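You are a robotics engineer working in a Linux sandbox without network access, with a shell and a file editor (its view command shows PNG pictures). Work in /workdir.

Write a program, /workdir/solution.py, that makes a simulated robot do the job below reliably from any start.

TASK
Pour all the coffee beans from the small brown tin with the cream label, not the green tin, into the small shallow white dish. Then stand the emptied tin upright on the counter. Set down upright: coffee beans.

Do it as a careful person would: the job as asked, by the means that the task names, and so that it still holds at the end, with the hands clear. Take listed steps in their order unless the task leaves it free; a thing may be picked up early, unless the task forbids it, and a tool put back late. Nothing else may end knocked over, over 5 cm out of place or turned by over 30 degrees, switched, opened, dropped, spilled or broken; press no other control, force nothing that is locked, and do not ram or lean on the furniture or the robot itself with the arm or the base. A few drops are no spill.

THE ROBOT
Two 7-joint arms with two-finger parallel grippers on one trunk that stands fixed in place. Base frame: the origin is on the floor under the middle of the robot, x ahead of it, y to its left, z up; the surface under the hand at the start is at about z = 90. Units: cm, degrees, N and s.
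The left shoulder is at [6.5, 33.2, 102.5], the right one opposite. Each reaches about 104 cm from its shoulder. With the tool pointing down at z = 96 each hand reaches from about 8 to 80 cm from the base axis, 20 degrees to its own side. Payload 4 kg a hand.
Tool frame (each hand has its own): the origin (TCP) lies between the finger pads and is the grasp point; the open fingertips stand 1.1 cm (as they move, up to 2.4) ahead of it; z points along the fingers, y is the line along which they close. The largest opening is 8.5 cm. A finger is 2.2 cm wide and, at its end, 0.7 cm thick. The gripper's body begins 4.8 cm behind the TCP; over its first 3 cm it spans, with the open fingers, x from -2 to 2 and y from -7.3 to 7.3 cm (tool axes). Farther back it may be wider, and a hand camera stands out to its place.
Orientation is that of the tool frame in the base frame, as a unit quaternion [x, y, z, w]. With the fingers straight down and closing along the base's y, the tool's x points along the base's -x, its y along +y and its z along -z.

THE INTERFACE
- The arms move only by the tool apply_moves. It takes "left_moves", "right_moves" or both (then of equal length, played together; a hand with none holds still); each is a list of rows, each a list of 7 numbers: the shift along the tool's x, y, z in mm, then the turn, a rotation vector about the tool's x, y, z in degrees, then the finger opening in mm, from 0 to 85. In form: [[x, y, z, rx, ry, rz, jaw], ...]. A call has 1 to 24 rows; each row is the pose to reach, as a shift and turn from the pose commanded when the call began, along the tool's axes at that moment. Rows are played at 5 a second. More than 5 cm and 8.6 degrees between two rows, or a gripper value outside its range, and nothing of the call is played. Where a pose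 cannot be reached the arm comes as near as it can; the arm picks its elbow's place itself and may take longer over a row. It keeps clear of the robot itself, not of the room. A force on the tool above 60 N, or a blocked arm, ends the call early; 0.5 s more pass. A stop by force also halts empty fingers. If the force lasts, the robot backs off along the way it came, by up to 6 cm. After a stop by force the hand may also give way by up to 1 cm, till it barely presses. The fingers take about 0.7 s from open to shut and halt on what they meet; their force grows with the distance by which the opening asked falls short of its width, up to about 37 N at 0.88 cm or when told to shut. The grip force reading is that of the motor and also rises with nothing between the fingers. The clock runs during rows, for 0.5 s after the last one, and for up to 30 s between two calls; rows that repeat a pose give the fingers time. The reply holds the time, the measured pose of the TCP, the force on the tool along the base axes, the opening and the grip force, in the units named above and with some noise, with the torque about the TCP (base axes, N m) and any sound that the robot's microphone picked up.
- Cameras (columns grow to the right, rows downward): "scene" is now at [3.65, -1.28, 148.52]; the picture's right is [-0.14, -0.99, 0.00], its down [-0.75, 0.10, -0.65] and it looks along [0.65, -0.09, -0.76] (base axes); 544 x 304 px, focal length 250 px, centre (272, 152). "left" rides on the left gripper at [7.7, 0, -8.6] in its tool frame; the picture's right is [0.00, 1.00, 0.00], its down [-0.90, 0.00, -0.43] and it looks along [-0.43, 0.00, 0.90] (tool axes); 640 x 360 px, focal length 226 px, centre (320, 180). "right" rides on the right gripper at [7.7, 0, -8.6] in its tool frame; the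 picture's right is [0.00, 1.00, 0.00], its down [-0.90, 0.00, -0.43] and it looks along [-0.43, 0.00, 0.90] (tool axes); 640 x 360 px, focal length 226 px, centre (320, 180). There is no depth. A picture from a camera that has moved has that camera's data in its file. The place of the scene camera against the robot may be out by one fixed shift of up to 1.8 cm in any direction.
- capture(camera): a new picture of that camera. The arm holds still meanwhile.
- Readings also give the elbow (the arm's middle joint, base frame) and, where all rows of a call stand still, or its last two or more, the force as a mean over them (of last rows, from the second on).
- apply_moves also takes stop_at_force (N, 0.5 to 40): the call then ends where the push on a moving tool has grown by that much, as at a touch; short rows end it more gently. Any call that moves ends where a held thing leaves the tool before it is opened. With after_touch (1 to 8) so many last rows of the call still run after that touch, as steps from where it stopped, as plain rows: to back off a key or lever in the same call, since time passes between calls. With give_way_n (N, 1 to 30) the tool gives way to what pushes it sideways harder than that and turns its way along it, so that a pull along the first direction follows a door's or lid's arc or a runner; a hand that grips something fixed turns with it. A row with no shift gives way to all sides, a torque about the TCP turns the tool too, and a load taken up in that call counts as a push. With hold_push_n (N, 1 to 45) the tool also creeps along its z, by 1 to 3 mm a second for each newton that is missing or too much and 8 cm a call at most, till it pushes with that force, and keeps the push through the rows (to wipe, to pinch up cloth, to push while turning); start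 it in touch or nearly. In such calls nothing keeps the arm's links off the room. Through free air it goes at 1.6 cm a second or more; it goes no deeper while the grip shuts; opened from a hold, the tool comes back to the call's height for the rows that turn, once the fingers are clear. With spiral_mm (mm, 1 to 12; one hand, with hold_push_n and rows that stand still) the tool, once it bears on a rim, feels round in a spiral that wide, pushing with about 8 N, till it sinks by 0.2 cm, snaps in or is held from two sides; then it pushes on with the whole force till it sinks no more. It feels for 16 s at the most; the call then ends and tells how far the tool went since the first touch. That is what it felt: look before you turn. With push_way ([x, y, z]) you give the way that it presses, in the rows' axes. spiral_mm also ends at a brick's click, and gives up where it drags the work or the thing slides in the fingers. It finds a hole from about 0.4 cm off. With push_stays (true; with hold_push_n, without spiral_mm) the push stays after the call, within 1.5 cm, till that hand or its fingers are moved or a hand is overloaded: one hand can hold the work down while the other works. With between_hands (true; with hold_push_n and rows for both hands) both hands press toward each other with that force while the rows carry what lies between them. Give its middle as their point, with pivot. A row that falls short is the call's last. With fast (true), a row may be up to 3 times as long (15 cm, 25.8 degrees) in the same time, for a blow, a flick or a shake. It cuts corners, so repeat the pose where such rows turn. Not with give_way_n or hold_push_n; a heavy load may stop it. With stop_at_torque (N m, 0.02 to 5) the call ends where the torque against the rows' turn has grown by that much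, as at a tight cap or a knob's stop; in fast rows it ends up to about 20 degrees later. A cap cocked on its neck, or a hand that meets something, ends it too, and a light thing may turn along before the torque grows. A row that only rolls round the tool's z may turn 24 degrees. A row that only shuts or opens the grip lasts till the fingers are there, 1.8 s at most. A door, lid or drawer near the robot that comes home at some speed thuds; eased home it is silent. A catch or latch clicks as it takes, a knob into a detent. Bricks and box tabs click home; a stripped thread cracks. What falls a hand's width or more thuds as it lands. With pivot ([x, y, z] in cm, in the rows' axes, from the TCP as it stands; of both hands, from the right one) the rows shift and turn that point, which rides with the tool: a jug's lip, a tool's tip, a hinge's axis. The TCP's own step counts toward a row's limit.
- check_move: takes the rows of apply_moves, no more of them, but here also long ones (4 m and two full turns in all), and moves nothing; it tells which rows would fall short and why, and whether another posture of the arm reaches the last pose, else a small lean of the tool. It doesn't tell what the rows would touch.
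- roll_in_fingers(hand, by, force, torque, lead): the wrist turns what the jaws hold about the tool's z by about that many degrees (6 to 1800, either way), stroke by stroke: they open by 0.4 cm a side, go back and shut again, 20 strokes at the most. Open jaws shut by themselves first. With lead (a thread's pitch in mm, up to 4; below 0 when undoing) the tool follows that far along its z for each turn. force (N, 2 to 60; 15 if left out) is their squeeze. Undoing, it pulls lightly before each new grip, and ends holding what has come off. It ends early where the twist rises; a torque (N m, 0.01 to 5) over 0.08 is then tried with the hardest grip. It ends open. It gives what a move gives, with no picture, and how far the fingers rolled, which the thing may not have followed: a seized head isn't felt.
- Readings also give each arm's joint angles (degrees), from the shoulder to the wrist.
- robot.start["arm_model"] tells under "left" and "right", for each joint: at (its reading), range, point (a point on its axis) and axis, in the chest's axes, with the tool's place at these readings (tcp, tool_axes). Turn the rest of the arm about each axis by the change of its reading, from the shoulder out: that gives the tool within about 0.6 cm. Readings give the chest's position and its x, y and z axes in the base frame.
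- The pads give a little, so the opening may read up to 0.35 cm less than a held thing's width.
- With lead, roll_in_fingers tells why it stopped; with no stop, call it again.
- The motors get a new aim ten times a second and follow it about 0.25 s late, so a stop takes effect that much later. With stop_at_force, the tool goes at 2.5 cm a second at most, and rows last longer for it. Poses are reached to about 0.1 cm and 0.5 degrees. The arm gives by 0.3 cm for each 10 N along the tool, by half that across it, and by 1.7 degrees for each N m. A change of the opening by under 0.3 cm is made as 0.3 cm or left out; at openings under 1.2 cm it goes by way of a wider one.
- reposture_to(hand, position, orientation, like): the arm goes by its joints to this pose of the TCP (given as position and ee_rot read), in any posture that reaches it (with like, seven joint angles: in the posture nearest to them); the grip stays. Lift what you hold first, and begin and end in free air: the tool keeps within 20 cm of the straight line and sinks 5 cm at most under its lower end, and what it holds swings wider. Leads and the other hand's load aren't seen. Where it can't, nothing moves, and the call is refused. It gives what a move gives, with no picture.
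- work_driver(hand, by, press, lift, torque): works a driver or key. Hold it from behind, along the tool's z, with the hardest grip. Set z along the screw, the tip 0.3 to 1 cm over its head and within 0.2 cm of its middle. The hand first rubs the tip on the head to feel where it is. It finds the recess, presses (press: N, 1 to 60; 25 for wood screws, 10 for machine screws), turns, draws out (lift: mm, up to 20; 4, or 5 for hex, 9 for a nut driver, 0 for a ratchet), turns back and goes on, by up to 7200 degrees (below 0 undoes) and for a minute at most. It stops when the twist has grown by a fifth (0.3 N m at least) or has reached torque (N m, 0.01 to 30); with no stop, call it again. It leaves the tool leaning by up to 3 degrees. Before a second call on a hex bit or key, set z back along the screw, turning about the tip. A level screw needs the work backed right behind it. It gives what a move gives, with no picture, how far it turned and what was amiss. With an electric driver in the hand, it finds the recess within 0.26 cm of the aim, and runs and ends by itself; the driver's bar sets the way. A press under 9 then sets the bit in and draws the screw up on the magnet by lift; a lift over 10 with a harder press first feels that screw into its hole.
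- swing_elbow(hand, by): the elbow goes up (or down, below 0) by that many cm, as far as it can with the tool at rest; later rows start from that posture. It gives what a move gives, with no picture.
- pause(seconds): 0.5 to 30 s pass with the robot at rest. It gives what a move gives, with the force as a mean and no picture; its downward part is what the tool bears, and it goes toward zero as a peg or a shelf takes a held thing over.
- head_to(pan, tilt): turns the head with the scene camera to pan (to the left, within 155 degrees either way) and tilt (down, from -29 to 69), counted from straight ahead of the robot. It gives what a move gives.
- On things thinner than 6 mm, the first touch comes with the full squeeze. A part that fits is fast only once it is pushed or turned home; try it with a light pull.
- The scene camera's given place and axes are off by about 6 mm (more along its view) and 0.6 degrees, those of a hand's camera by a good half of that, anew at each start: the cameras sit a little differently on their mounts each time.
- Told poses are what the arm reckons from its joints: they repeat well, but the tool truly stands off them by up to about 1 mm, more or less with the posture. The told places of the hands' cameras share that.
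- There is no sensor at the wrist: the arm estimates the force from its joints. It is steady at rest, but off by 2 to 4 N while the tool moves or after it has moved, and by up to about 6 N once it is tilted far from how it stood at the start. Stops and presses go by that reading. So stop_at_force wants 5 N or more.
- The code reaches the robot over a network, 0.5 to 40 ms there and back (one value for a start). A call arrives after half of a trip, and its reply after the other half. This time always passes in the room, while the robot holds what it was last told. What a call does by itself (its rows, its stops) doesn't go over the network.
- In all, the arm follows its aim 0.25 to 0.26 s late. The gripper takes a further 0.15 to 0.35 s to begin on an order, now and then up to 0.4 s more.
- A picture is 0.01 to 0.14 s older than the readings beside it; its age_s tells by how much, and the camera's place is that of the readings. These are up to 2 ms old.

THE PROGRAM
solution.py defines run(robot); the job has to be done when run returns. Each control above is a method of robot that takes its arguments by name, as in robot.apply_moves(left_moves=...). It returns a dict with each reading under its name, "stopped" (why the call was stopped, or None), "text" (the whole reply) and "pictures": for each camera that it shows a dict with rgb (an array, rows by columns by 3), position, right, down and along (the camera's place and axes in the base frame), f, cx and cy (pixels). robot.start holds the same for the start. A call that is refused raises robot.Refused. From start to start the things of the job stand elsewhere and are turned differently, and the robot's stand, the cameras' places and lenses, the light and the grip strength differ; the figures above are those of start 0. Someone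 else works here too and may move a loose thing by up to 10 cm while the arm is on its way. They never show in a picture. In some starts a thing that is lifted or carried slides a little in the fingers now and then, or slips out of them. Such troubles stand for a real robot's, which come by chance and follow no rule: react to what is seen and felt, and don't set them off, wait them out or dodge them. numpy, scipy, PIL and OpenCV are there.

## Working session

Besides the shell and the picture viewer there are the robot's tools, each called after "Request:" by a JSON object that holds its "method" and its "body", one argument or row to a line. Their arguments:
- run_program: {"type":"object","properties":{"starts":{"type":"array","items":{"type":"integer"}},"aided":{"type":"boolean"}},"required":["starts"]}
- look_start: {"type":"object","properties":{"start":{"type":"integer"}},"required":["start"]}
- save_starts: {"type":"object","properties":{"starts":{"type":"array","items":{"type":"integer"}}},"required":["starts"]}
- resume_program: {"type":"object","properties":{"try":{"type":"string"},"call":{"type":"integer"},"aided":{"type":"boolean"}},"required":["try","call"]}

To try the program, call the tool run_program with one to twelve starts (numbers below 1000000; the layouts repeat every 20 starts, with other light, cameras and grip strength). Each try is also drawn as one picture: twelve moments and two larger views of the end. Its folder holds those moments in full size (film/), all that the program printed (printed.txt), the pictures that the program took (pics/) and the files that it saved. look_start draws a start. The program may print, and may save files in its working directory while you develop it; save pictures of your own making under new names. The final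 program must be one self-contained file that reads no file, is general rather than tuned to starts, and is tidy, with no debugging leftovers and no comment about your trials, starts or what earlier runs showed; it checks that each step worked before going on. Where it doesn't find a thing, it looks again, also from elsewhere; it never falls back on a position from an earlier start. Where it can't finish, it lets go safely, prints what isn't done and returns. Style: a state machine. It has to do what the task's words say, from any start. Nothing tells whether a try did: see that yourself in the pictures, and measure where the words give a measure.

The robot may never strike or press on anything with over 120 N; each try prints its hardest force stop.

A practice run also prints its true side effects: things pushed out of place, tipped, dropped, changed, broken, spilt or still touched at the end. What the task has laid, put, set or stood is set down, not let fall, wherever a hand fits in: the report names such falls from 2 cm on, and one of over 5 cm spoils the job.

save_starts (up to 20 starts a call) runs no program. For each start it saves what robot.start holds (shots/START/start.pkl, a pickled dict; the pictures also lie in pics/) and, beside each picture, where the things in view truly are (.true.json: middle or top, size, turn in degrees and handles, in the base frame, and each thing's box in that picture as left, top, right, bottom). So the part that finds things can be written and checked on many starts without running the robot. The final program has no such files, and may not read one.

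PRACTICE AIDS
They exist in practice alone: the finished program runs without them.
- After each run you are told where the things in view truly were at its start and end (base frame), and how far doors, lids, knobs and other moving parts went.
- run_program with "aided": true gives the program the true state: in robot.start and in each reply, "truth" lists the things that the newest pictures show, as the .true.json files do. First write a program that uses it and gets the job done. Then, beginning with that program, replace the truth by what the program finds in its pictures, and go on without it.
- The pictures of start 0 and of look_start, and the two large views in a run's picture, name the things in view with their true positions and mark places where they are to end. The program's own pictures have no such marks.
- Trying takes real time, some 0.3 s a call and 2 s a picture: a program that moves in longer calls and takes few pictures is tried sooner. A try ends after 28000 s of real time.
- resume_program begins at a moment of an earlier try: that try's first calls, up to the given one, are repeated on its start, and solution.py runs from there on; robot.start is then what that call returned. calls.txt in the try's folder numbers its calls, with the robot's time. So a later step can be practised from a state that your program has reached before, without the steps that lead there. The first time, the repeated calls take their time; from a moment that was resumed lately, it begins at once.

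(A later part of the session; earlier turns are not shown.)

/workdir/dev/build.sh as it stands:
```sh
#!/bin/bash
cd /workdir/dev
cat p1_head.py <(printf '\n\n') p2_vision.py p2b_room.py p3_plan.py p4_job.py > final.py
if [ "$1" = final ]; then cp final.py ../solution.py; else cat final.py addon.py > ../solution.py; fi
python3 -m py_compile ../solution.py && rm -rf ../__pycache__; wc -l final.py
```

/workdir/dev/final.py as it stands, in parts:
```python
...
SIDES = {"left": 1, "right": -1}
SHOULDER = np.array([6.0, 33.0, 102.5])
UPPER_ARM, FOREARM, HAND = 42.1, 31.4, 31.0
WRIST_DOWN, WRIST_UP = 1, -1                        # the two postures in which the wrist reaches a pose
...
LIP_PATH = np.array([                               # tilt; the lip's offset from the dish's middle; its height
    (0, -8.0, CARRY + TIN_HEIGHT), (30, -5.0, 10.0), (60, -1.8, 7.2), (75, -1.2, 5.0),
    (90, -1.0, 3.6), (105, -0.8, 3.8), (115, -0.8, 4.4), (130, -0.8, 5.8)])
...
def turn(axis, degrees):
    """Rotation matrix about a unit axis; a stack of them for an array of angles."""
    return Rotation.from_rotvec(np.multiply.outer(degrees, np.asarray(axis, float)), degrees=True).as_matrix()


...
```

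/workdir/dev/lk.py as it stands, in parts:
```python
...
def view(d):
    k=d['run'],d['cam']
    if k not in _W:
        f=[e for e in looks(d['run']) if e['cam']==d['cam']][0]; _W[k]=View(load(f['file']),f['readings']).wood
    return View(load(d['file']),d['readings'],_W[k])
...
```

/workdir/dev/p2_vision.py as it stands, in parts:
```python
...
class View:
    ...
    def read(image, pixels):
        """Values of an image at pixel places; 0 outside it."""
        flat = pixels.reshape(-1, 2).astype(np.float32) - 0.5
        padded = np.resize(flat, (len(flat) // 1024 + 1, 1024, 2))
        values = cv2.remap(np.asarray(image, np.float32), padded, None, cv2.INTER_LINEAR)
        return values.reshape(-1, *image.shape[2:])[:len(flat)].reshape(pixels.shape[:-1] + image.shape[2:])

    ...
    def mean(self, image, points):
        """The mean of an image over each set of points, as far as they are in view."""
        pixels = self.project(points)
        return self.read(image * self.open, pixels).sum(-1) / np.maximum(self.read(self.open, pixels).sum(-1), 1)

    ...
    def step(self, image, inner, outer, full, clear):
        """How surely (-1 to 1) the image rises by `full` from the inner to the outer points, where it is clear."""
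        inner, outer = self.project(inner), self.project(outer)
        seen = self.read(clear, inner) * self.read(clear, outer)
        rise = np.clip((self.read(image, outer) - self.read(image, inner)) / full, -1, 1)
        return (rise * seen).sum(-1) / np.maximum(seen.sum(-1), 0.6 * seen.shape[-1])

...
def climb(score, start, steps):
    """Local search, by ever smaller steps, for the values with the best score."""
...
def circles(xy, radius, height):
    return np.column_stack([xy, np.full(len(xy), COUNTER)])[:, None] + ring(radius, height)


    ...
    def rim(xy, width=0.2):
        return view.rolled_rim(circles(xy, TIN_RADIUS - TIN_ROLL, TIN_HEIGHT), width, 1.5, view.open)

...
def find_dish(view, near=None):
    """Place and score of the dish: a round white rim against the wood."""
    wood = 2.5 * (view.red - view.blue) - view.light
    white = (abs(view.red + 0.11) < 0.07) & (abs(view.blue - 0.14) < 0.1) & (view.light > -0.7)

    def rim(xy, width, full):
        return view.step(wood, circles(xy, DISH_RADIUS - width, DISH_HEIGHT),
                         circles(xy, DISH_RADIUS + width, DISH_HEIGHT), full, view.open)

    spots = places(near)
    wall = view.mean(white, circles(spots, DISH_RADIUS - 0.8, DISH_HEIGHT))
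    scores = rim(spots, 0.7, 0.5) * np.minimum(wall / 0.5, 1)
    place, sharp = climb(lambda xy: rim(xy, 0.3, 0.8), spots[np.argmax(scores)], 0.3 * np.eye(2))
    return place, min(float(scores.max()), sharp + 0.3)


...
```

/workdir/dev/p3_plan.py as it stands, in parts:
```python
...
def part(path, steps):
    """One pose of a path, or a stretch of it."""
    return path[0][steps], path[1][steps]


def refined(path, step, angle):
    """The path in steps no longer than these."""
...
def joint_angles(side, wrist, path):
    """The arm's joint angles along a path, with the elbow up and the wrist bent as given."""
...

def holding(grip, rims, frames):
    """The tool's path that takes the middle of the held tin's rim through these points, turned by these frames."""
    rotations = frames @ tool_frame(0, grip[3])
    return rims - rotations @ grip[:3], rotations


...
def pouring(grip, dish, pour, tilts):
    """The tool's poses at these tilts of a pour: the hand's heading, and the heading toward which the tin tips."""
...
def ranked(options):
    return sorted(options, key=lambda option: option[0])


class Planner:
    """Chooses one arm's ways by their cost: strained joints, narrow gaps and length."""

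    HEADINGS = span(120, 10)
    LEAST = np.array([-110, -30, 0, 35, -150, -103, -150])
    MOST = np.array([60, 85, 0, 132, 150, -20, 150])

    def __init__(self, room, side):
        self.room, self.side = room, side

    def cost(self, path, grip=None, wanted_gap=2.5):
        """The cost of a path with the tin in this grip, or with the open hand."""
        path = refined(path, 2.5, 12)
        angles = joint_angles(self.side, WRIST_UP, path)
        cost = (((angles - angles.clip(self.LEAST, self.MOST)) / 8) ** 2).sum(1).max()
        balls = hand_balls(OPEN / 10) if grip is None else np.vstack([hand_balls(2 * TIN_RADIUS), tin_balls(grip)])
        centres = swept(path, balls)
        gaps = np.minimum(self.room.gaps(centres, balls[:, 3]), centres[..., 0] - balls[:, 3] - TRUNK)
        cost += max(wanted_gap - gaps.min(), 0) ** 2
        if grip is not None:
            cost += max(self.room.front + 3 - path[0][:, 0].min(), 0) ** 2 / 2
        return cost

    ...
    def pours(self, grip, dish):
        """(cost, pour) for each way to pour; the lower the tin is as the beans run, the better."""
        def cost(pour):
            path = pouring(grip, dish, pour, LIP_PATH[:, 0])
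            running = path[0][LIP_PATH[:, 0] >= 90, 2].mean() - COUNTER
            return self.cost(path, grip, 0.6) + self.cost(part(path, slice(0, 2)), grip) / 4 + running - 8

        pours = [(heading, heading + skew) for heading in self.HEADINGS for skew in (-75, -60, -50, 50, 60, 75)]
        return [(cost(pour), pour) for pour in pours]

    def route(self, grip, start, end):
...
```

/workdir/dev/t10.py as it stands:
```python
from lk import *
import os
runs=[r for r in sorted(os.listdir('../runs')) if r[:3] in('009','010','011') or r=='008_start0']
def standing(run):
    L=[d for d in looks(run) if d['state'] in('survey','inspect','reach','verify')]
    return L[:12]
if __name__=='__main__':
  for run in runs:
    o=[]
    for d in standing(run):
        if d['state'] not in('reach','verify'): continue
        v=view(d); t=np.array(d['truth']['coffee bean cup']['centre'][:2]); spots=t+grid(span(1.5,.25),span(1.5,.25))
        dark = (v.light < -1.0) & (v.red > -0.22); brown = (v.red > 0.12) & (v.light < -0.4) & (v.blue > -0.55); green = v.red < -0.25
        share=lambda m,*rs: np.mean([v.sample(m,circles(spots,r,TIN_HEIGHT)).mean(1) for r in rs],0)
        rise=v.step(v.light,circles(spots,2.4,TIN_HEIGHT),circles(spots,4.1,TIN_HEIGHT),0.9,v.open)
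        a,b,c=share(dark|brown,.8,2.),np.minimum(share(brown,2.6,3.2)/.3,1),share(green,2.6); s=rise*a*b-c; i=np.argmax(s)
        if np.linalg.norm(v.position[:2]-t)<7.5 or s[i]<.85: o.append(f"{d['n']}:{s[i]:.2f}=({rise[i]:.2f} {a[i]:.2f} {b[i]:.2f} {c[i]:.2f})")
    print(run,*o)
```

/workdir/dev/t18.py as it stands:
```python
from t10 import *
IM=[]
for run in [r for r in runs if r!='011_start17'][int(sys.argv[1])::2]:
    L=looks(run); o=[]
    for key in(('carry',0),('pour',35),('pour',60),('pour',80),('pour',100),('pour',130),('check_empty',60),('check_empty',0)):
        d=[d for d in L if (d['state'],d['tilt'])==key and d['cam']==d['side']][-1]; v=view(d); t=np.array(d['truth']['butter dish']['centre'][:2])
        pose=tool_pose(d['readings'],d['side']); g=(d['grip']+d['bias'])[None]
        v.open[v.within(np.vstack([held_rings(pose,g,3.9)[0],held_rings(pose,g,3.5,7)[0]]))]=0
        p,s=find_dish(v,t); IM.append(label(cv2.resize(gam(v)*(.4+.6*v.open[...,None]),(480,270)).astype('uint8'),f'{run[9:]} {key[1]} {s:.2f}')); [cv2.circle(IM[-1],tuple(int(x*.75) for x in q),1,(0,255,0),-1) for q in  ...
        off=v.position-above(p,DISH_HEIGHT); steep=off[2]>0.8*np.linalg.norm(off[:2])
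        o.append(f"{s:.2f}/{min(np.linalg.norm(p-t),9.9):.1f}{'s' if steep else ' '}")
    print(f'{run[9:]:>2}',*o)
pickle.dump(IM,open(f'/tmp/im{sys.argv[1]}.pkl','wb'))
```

View /workdir/pics/a.png

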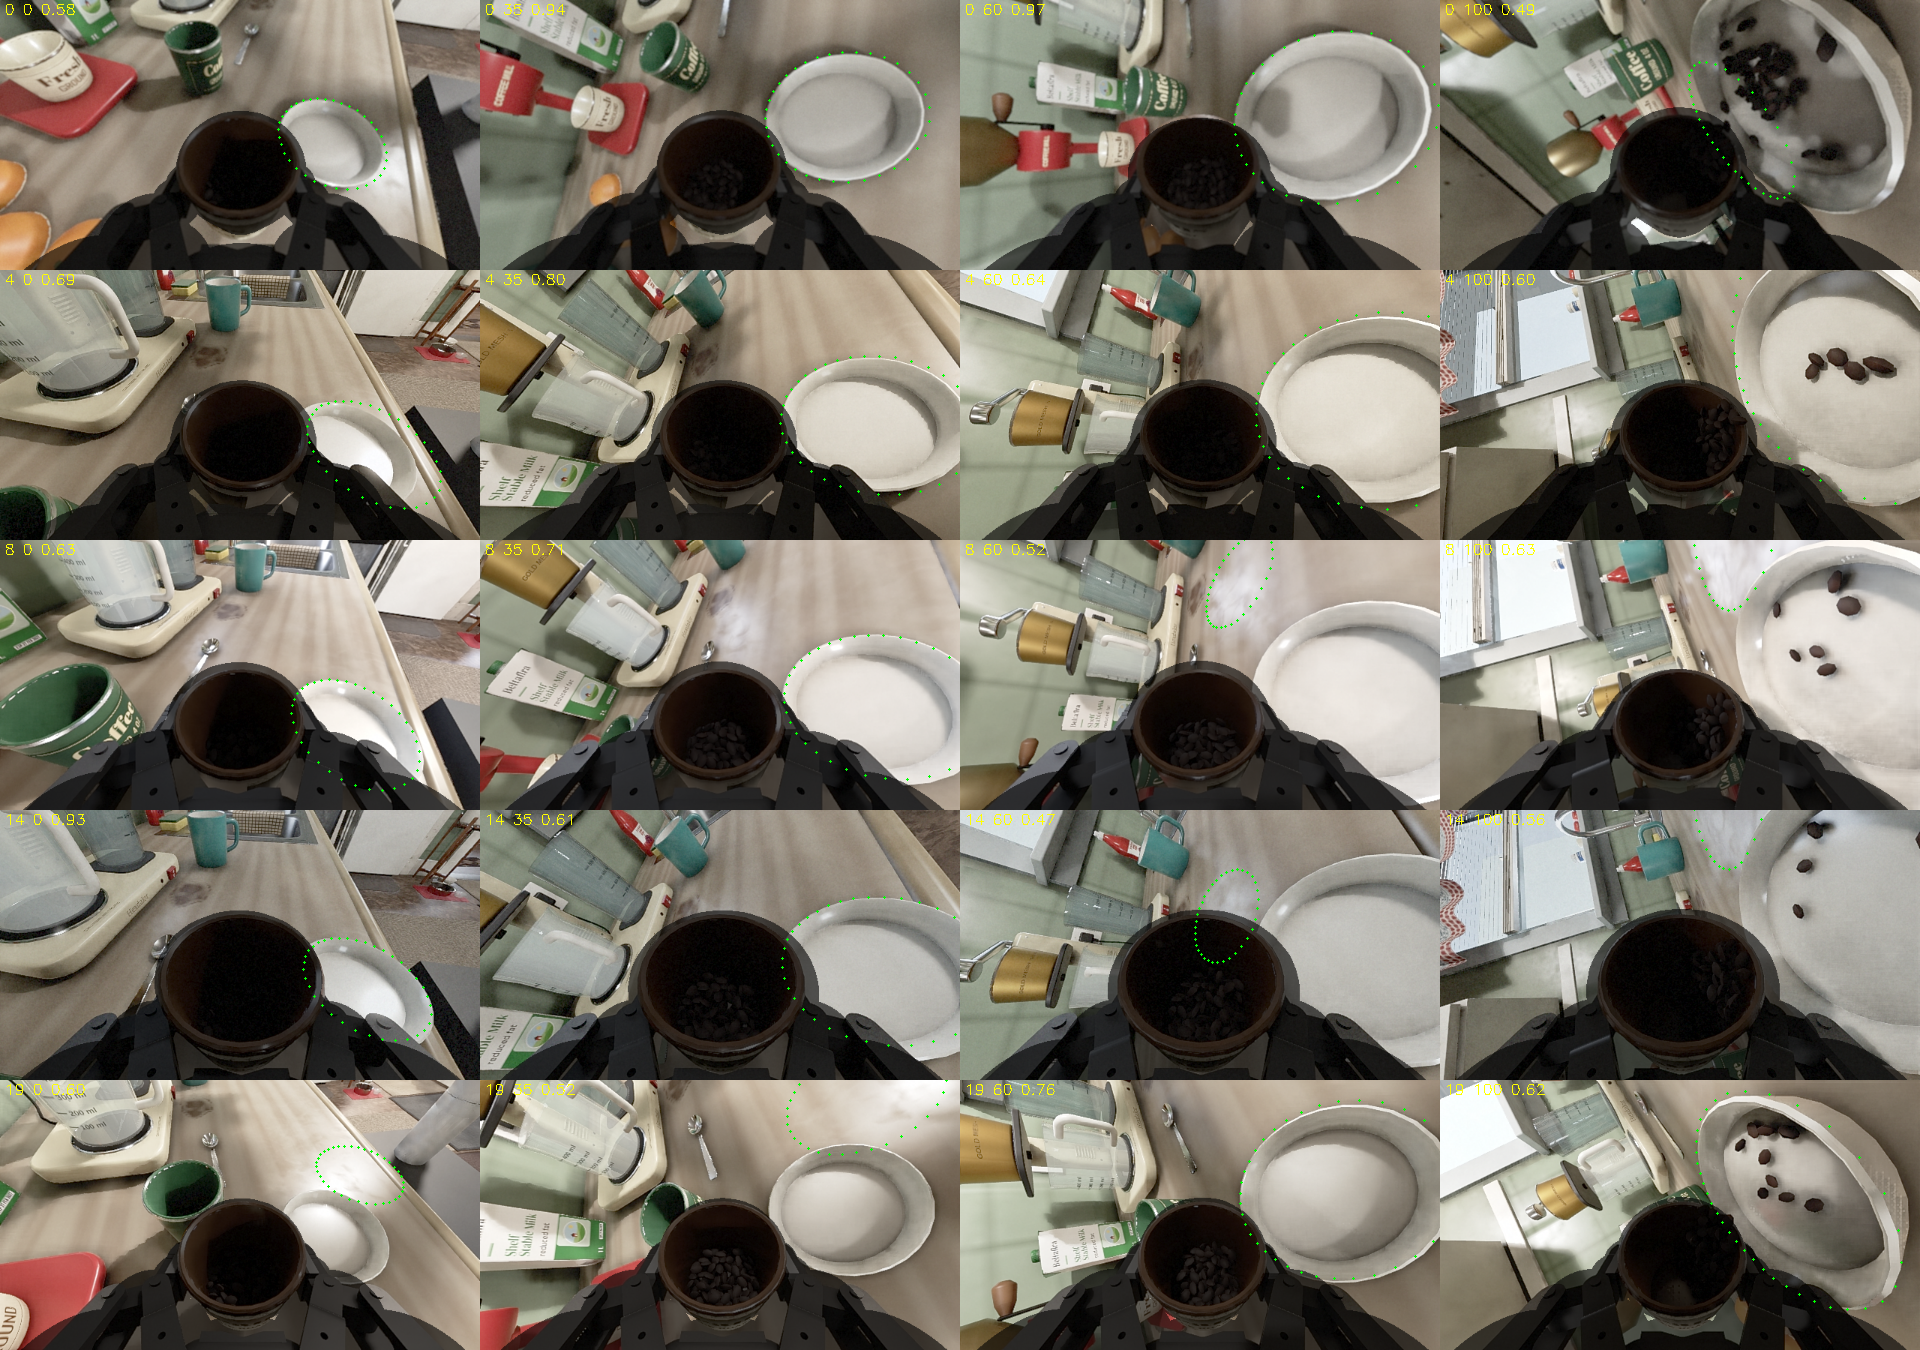

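```bash
cd /workdir/dev && python3 - <<'E'
s=open('p2_vision.py').read()
s=s.replace('''    """Place and score of the dish: a round white rim against the wood."""
    wood = 2.5 * (view.red - view.blue) - view.light
    white = (abs(view.red + 0.11) < 0.07) & (abs(view.blue - 0.14) < 0.1) & (view.light > -0.7)
''','''    """Place and score of the dish: a round white rim against the wood."""
    bare = view.bare()
    wood = 2.5 * (view.red - view.blue) - view.light + 0.5 * bare
    white = (abs(view.red + 0.11) < 0.07) & (abs(view.blue - 0.14) < 0.1) & (view.light > -0.7) & ~bare
''')
open('p2_vision.py','w').write(s)
s=open('t18.py').read()
s=s.replace("""{'s' if steep else ' '}")""","""{'s' if steep else ' '}b{9*v.mean(v.bare(),circles(t[None],4.5,1.5))[0]:.0f}")""")
s=s.replace("gam(v)*(.4+.6*v.open[...,None])","gam(v)*(.4+.6*v.open[...,None])*np.where(v.bare()[...,None],[.7,1,1],1)")
open('t18.py','w').write(s)
E
./build.sh; (python3 t18.py 0 & python3 t18.py 1; wait) | sort -n
```

```text
868 final.py
 0 0.62/0.4sb0 1.00/0.6sb0 0.43/0.6sb9 0.14/0.9sb8 0.21/0.8 b3 0.68/9.9 b1 0.92/0.4sb0 0.66/0.6sb0
 1 0.17/9.9 b6 0.15/9.9sb8 0.11/9.9sb8 0.15/0.9sb8 0.18/8.9 b7 0.55/4.0 b0 0.56/0.5sb0 0.47/1.0sb0
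 2 1.00/0.6sb0 0.33/0.8sb9 0.74/0.7sb0 0.19/9.9sb6 0.14/9.9sb8 0.45/9.7 b0 0.74/0.8sb0 0.93/0.7sb0
 3 0.32/9.9 b9 0.99/0.4sb0 0.23/0.3sb5 0.18/0.5sb9 0.14/8.8sb7 0.91/1.9 b0 0.91/0.5sb0 0.63/0.4sb0
 4 0.44/9.9 b8 0.86/0.4sb0 0.65/0.3sb0 0.46/0.5sb1 0.60/1.5 b0 0.82/0.7 b1 0.65/0.4sb0 0.63/1.6sb0
 5 0.74/9.9 b9 0.85/0.4sb0 0.69/0.2sb0 0.51/0.5sb2 0.21/0.9 b6 0.59/3.3 b1 0.65/0.2sb0 0.66/9.9 b1
 6 0.68/0.1sb6 1.00/0.1sb0 1.00/0.1sb0 0.84/0.4sb0 0.55/0.4sb7 0.58/1.0 b1 0.98/0.2sb0 0.90/0.1sb0
 7 0.36/0.8sb8 1.00/0.5sb0 1.00/0.5sb0 0.64/1.3sb0 0.20/0.5 b6 0.93/0.6 b0 0.83/0.5sb0 0.76/0.3sb0
 8 0.29/9.9sb7 0.79/0.4sb0 0.60/0.5sb0 0.50/1.6sb0 0.65/9.9 b0 0.68/0.7 b0 0.63/0.6sb0 0.65/0.4sb0
 9 0.73/0.3sb0 0.23/9.9 b8 0.25/0.2sb7 0.19/9.3sb7 0.10/6.8sb8 0.06/9.9 b9 0.19/9.9sb3 0.72/0.2sb0
10 0.81/0.8sb0 1.00/0.8sb0 1.00/0.8sb0 0.74/0.6sb3 0.53/0.7 b5 0.97/1.1 b0 0.97/0.7sb0 0.59/0.9sb0
11 0.23/0.6sb5 0.97/0.4sb0 0.07/0.3sb7 0.31/0.2sb7 0.40/0.1 b8 0.09/9.9sb6 0.19/9.9sb4 0.39/0.7sb2
12 0.21/9.9 b9 1.00/0.6sb3 1.00/0.6sb3 0.09/6.4sb8 0.40/0.4 b7 0.62/2.7 b2 1.00/0.6sb2 0.92/0.7sb0
13 0.47/0.6sb4 0.93/0.7sb0 0.60/0.7sb0 0.41/0.6sb0 0.57/0.4 b2 0.10/6.7 b7 0.64/0.7sb0 0.42/9.9 b1
14 0.56/1.2sb0 0.63/0.7sb0 0.54/0.6sb0 0.37/4.7 b0 0.17/5.9sb8 0.13/9.4 b8 0.51/0.9sb0 0.58/1.4sb0
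15 0.84/0.6sb0 1.00/0.4sb0 1.00/0.3sb0 1.00/0.3sb0 0.44/0.2 b3 0.54/5.7 b4 0.99/0.4sb0 0.78/0.3sb0
16 0.40/2.0sb8 0.78/0.0sb0 0.56/0.2sb0 0.42/2.3sb0 0.67/0.6 b0 0.83/1.5 b0 0.56/0.2sb0 0.58/2.0sb0
18 1.00/0.5sb0 1.00/0.5sb3 0.93/0.2sb3 0.12/2.2sb8 0.57/0.1 b6 0.22/6.1 b5 0.99/0.5sb0 0.93/0.7sb0
19 0.22/9.9 b9 0.10/3.0sb8 0.09/9.9 b8 0.23/0.2sb8 0.22/0.2 b7 0.31/1.3 b6 0.28/0.3sb5 0.35/0.5sb0
```

```bash
cd /workdir/dev && python3 - <<'E'
s=open('p2_vision.py').read()
s=s.replace('''    bare = view.bare()
    wood = 2.5 * (view.red - view.blue) - view.light + 0.5 * bare
''','''    wood = 2.5 * (view.red - view.blue) - view.light
''').replace(" & ~bare\n","\n")
s=s.replace('''    place, sharp = climb(lambda xy: rim(xy, 0.3, 0.8), spots[np.argmax(scores)], 0.3 * np.eye(2))
    return place, min(float(scores.max()), sharp + 0.3)''','''    best = np.argmax(scores + (0 if near is None else 0.15 * (np.linalg.norm(spots - near, axis=1) < 2)))
    place, sharp = climb(lambda xy: rim(xy, 0.3, 0.8), spots[best], 0.3 * np.eye(2))
    return place, min(float(scores[best]), sharp + 0.3)''')
s=s.replace("0.6 * seen.shape[-1]","0.55 * seen.shape[-1]")
open('p2_vision.py','w').write(s)
s=open('p3_plan.py').read()
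s=s.replace("(-75, -60, -50, 50, 60, 75)","(-85, -75, -68, 68, 75, 85)").replace("132, 150, -20, 150","132, 150, -32, 150")
open('p3_plan.py','w').write(s)
E
./build.sh; (python3 t18.py 0 & python3 t18.py 1; wait) | sort -n | sed 's/b[0-9]//g' | cut -c1-43 | paste - -; (python3 t16.py 0 & python3 t16.py 1; wait) | sort -n
```

```text
868 final.py
 0 0.58/0.4s 0.94/0.5s 1.00/0.5s 0.88/0.9s 	 1 0.47/9.9s 0.72/0.9s 0.60/0.5s 0.39/0.9s 
 2 1.00/0.6s 0.91/0.7s 0.81/0.7s 0.47/0.9s 	 3 0.78/0.3s 0.85/0.4s 0.99/0.4s 0.85/0.5s 
 4 0.71/0.9s 0.87/0.4s 0.70/0.3s 0.50/0.1s 	 5 0.79/0.6s 0.81/0.3s 0.72/0.3s 0.41/0.4s 
 6 0.80/0.1s 0.93/0.2s 0.98/0.2s 0.72/0.4s 	 7 0.70/0.8s 0.83/0.6s 1.00/0.5s 0.67/1.4s 
 8 0.69/0.5s 0.78/0.4s 0.59/0.7s 0.54/1.6s 	 9 0.78/0.2s 0.76/0.1s 0.69/0.1s 0.29/0.4s 
10 0.45/0.9s 0.83/0.9s 0.95/0.9s 0.78/0.8s 	11 0.38/0.7s 0.88/0.4s 0.55/0.6s 0.50/2.0s 
12 0.60/0.5s 1.00/0.6s 1.00/0.4s 0.81/0.7s 	13 0.65/0.7s 0.92/0.7s 0.66/0.7s 0.33/0.6s 
14 0.93/1.2s 0.67/0.9s 0.55/0.9s 0.57/9.9  	15 0.84/0.5s 0.97/0.3s 0.97/0.3s 0.71/1.6s 
16 0.55/1.3s 0.77/0.1s 0.60/0.1s 0.45/0.4s 	18 1.00/0.7s 1.00/0.4s 0.97/0.5s 0.67/0.5s 
19 0.46/0.5s 0.58/0.3s 0.83/0.3s 0.63/0.2s 	
 0 l c 1.8 h -60> -60 s-68 lip3.8 gaps 2.7 2.8 0.6 | e132 j1 -14 j4  94-121 j5 114 j6  -85 -52 j7  53 | e125 j1  98 j4 121-137 j5  76 j6  -59 -34 j7 110 1.4s
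 1 l c 2.6 h -90> -80 s-68 lip3.8 gaps 2.8 1.8 0.6 | e132 j1  -1 j4  90-104 j5 123 j6  -97 -58 j7  49 | e128 j1  87 j4 103-139 j5  93 j6  -76 -35 j7 107 1.4s
 2 l c 3.1 h -10>-100 s-85 lip6.1 gaps 2.7 2.9 0.6 | e127 j1  45 j4  78-126 j5 130 j6  -67 -33 j7  60 | e127 j1   4 j4  78-127 j5 112 j6  -94 -64 j7 132 1.3s
 3 l c 2.1 h -80> -90 s-68 lip3.8 gaps 2.2 2.7 0.6 | e131 j1   2 j4  86-104 j5 117 j6  -90 -65 j7  54 | e130 j1  69 j4  86-138 j5 104 j6  -87 -36 j7 114 1.3s
 4 l c 2.3 h -80> -80 s-75 lip4.8 gaps 3.6 2.7 0.6 | e132 j1  11 j4  91-106 j5 122 j6  -95 -44 j7  49 | e121 j1  95 j4  94-123 j5  84 j6  -69 -36 j7  93 1.3s
 5 l c 2.6 h -90> -90 s-75 lip4.8 gaps 2.9 2.3 0.6 | e128 j1  20 j4  77-103 j5 119 j6  -94 -51 j7  58 | e123 j1  88 j4  77-117 j5  96 j6  -73 -33 j7  97 1.3s
 6 l c 4.5 h-110> -60 s 85 lip6.1 gaps 3.0 2.1 0.6 | e133 j1  59 j4  93-127 j5 128 j6 -100 -39 j7  44 | e101 j1  62 j4  99-115 j5  75 j6  -39 -20 j7 109 1.3s
 7 l c 1.7 h -80> -80 s-68 lip3.8 gaps 3.8 2.5 0.6 | e129 j1  -2 j4  77-101 j5 121 j6  -98 -58 j7  55 | e128 j1  82 j4  94-135 j5  97 j6  -75 -34 j7 106 1.3s
 8 r c10.0 h -30> -70 s-75 lip4.8 gaps 0.6 0.5 0.6 | e123 j1  57 j4  54- 64 j5 127 j6 -102 -69 j7  75 | e124 j1  77 j4  60-127 j5 125 j6 -103 -70 j7 128 1.3s
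 9 l c 3.2 h -20>-100 s-85 lip6.1 gaps 3.3 3.3 0.6 | e128 j1  44 j4  82-125 j5 131 j6  -63 -29 j7  60 | e127 j1   5 j4  82-131 j5 111 j6  -97 -64 j7 135 1.2s
10 r c 7.6 h -30>  40 s 75 lip4.8 gaps 1.1 0.6 0.6 | e121 j1  56 j4  53-122 j5 110 j6  -80 -41 j7  77 | e97 j1 103 j4 107-122 j5  37 j6  -46  -3 j7  71 1.3s
11 l c 1.7 h  20>  70 s 75 lip4.8 gaps 2.6 2.3 0.6 | e125 j1  53 j4  64-105 j5 125 j6  -96 -55 j7  56 | e125 j1  64 j4  64-132 j5 122 j6  -98 -65 j7 135 1.2s
12 l c 1.5 h -70> -70 s-68 lip3.8 gaps 2.4 2.1 0.6 | e132 j1  -8 j4  96-108 j5 114 j6  -85 -55 j7  52 | e126 j1  89 j4 105-135 j5  89 j6  -65 -34 j7 103 1.3s
13 r c 4.9 h  30> 100 s 68 lip3.8 gaps 1.5 1.3 0.6 | e125 j1  46 j4  81-121 j5 130 j6  -46 -14 j7  66 | e128 j1  89 j4  81-130 j5 103 j6  -76 -32 j7 108 1.2s
14 r c 6.8 h -40> -80 s-75 lip4.8 gaps 1.7 0.6 0.6 | e119 j1  58 j4  38- 68 j5 129 j6 -101 -81 j7  80 | e126 j1  75 j4  68-130 j5 128 j6 -103 -72 j7 129 1.3s
15 r c 3.9 h  20>  40 s-75 lip4.8 gaps 2.7 2.5 0.6 | e121 j1  68 j4  56-128 j5  98 j6  -50 -31 j7  80 | e96 j1  63 j4 109-128 j5  59 j6  -49   2 j7  90 1.3s
16 l c 2.2 h -90> -80 s-75 lip4.8 gaps 5.1 2.5 0.6 | e131 j1  13 j4  88-100 j5 120 j6  -94 -47 j7  52 | e121 j1  94 j4  93-123 j5  85 j6  -70 -36 j7  93 1.3s
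17 r c11.0 h -30>  90 s 68 lip3.8 gaps 0.3 0.5 0.6 | e124 j1  59 j4  62-117 j5 115 j6  -81 -27 j7  72 | e126 j1  97 j4  92-130 j5  96 j6  -68 -32 j7 102 1.3s
18 l c 1.4 h -40> -50 s-68 lip3.8 gaps 2.4 3.0 0.6 | e133 j1 -10 j4 106-128 j5  87 j6  -56 -49 j7  52 | e121 j1 102 j4 128-135 j5  66 j6  -58 -32 j7 116 1.3s
19 r c10.5 h -10> -50 s-68 lip3.8 gaps 0.1 0.6 0.6 | e117 j1  60 j4  35- 90 j5 118 j6 -101 -49 j7  69 | e117 j1  65 j4  35-130 j5 121 j6 -102 -51 j7 133 1.2s
```

```bash
cd /workdir/dev && python3 - <<'E'
s=open('p3_plan.py').read()
s=s.replace('''def holding(grip, rims, frames):''','''def drifting_angles(side, path):
    """The joint angles of an arm that starts with the elbow up and follows a path with the least turn of its joints."""
    senses = np.array([-1, SIDES[side]] + [1, SIDES[side]] * 2 + [1]) * SIDES[side]
    track = [joint_angles(side, WRIST_UP, part(path, 0))[0]]
    for position, rotation in zip(*refined(path, 1.0, 3)):
        frame, point, axes, points = np.eye(3), SHOULDER * [1, SIDES[side], 1], [], []
        for joint, length in enumerate((0, UPPER_ARM, 0, FOREARM, 0, HAND, 0)):
            axis = senses[joint] * np.eye(3)[2 - joint % 2]
            axes.append(frame @ axis)
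            points.append(point)
            frame = frame @ turn(axis, track[-1][joint])
            point = point + length * frame[:, 2]
        effects = np.hstack([np.cross(axes, point - points) / 100, axes]).T
        miss = np.append((position - point) / 100, Rotation.from_matrix(rotation @ (frame * [-1, -1, 1]).T).as_rotvec())
        track.append(track[-1] + np.degrees(np.linalg.lstsq(effects, miss)[0]))
    return np.array(track)


def holding(grip, rims, frames):''')
s=s.replace('''    LEAST = np.array([-110, -30, 0, 35, -150, -103, -150])
    MOST = np.array([60, 85, 0, 132, 150, -32, 150])
''','''    SKEWS = (-85, -75, -68, 68, 75, 85)                  # between the hand's heading and the way that the tin tips
    LEAST = np.array([-110, -30, -90, 35, -150, -103, -150])
    MOST = np.array([90, 64, 90, 134, 150, -28, 150])
''')
s=s.replace('''    def cost(self, path, grip=None, wanted_gap=2.5):''','''    def strain(self, angles):
        return (((angles - angles.clip(self.LEAST, self.MOST)) / 8) ** 2).sum(1).max()

    def cost(self, path, grip=None, wanted_gap=2.5):''')
s=s.replace('''        angles = joint_angles(self.side, WRIST_UP, path)
        cost = (((angles - angles.clip(self.LEAST, self.MOST)) / 8) ** 2).sum(1).max()
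''','''        cost = self.strain(joint_angles(self.side, WRIST_UP, path))
''')
s=s.replace('''        pours = [(heading, heading + skew) for heading in self.HEADINGS for skew in (-75, -60, -50, 50, 60, 75)]
        return [(cost(pour), pour) for pour in pours]
''','''XXX''').replace('''        pours = [(heading, heading + skew) for heading in self.HEADINGS for skew in (-85, -75, -68, 68, 75, 85)]
        return [(cost(pour), pour) for pour in pours]
''','''        def drift(pour):
            return self.strain(drifting_angles(self.side, pouring(grip, dish, pour, LIP_PATH[:, 0])))

        pours = [(heading, heading + skew) for heading in self.HEADINGS for skew in self.SKEWS]
        return [(cost + drift(pour), pour) for cost, pour in ranked((cost(pour), pour) for pour in pours)[:30]]
''')
open('p3_plan.py','w').write(s)
E
./build.sh; (python3 t16.py 0 & python3 t16.py 1; wait) | sort -n | cut -c1-57,102-
```

```text
892 final.py
 0 l c 2.7 h -60> -60 s-68 lip3.8 gaps 2.7 2.8 0.6 | e132 | e125 j1  98 j4 121-137 j5  76 j6  -59 -34 j7 110 1.8s
 1 l c 2.6 h -90> -80 s-68 lip3.8 gaps 2.8 1.8 0.6 | e132 | e128 j1  87 j4 103-139 j5  93 j6  -76 -35 j7 107 1.8s
 2 l c 3.1 h -20>-100 s-85 lip6.1 gaps 3.3 2.9 0.6 | e127 | e127 j1   4 j4  78-127 j5 112 j6  -94 -64 j7 132 1.8s
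 3 l c 1.9 h  30> -80 s-68 lip3.8 gaps 3.0 3.0 0.6 | e133 | e127 j1  90 j4  99-135 j5  93 j6  -70 -34 j7 104 1.8s
 4 l c 2.5 h -80> -90 s-75 lip4.8 gaps 3.6 2.2 0.6 | e129 | e126 j1  75 j4  80-125 j5  98 j6  -85 -38 j7 106 1.9s
 5 r c 2.5 h -20> -80 s-75 lip4.8 gaps 7.0 2.8 0.6 | e124 | e125 j1  73 j4  63-128 j5 127 j6 -104 -71 j7 127 1.9s
 6 l c 4.9 h-110> -70 s 85 lip6.1 gaps 3.0 2.5 0.6 | e133 | e118 j1  54 j4  90-117 j5  87 j6  -60 -34 j7 148 1.9s
 7 l c 1.6 h -80> -80 s-68 lip3.8 gaps 3.8 2.5 0.6 | e129 | e128 j1  82 j4  94-135 j5  97 j6  -75 -34 j7 106 1.9s
 8 r c 9.7 h -30> -70 s-75 lip4.8 gaps 0.6 0.5 0.6 | e123 | e124 j1  77 j4  60-127 j5 125 j6 -103 -70 j7 128 1.8s
 9 l c 3.1 h -40>-100 s-85 lip6.1 gaps 2.8 3.3 0.6 | e130 | e127 j1   5 j4  82-131 j5 111 j6  -97 -64 j7 135 1.7s
10 r c 7.1 h -30> -20 s-68 lip3.8 gaps 1.1 0.6 0.6 | e121 | e123 j1  69 j4  55-126 j5 113 j6  -82 -33 j7 120 1.8s
11 l c 1.7 h  20>  70 s 75 lip4.8 gaps 2.6 2.3 0.6 | e125 | e125 j1  64 j4  64-132 j5 122 j6  -98 -65 j7 135 1.8s
12 l c 1.4 h -70> -70 s-68 lip3.8 gaps 2.4 2.1 0.6 | e132 | e126 j1  89 j4 105-135 j5  89 j6  -65 -34 j7 103 1.8s
13 r c 4.4 h  30> 100 s 68 lip3.8 gaps 1.5 1.3 0.6 | e125 | e128 j1  89 j4  81-130 j5 103 j6  -76 -32 j7 108 1.7s
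14 r c 6.9 h -40> -80 s-75 lip4.8 gaps 1.7 0.6 0.6 | e119 | e126 j1  75 j4  68-130 j5 128 j6 -103 -72 j7 129 1.8s
15 r c 2.7 h  20> -10 s-68 lip3.8 gaps 2.7 2.9 0.6 | e121 | e127 j1  76 j4  71-131 j5 108 j6  -83 -34 j7 116 1.7s
16 l c 2.4 h -90> -80 s-75 lip4.8 gaps 5.1 2.5 0.6 | e131 | e121 j1  94 j4  93-123 j5  85 j6  -70 -36 j7  93 1.8s
17 r c11.4 h -30>  90 s 75 lip4.8 gaps 0.3 0.5 0.6 | e124 | e127 j1  74 j4  90-133 j5  95 j6  -93 -41 j7 108 1.7s
18 l c 1.9 h -40> -60 s-68 lip3.8 gaps 2.4 2.7 0.6 | e133 | e126 j1  89 j4 116-139 j5  82 j6  -62 -35 j7 108 1.7s
19 l c10.6 h -10> -80 s-68 lip3.8 gaps 0.1 0.6 0.6 | e106 | e128 j1  76 j4  87-131 j5 100 j6  -74 -33 j7 106 1.7s
```

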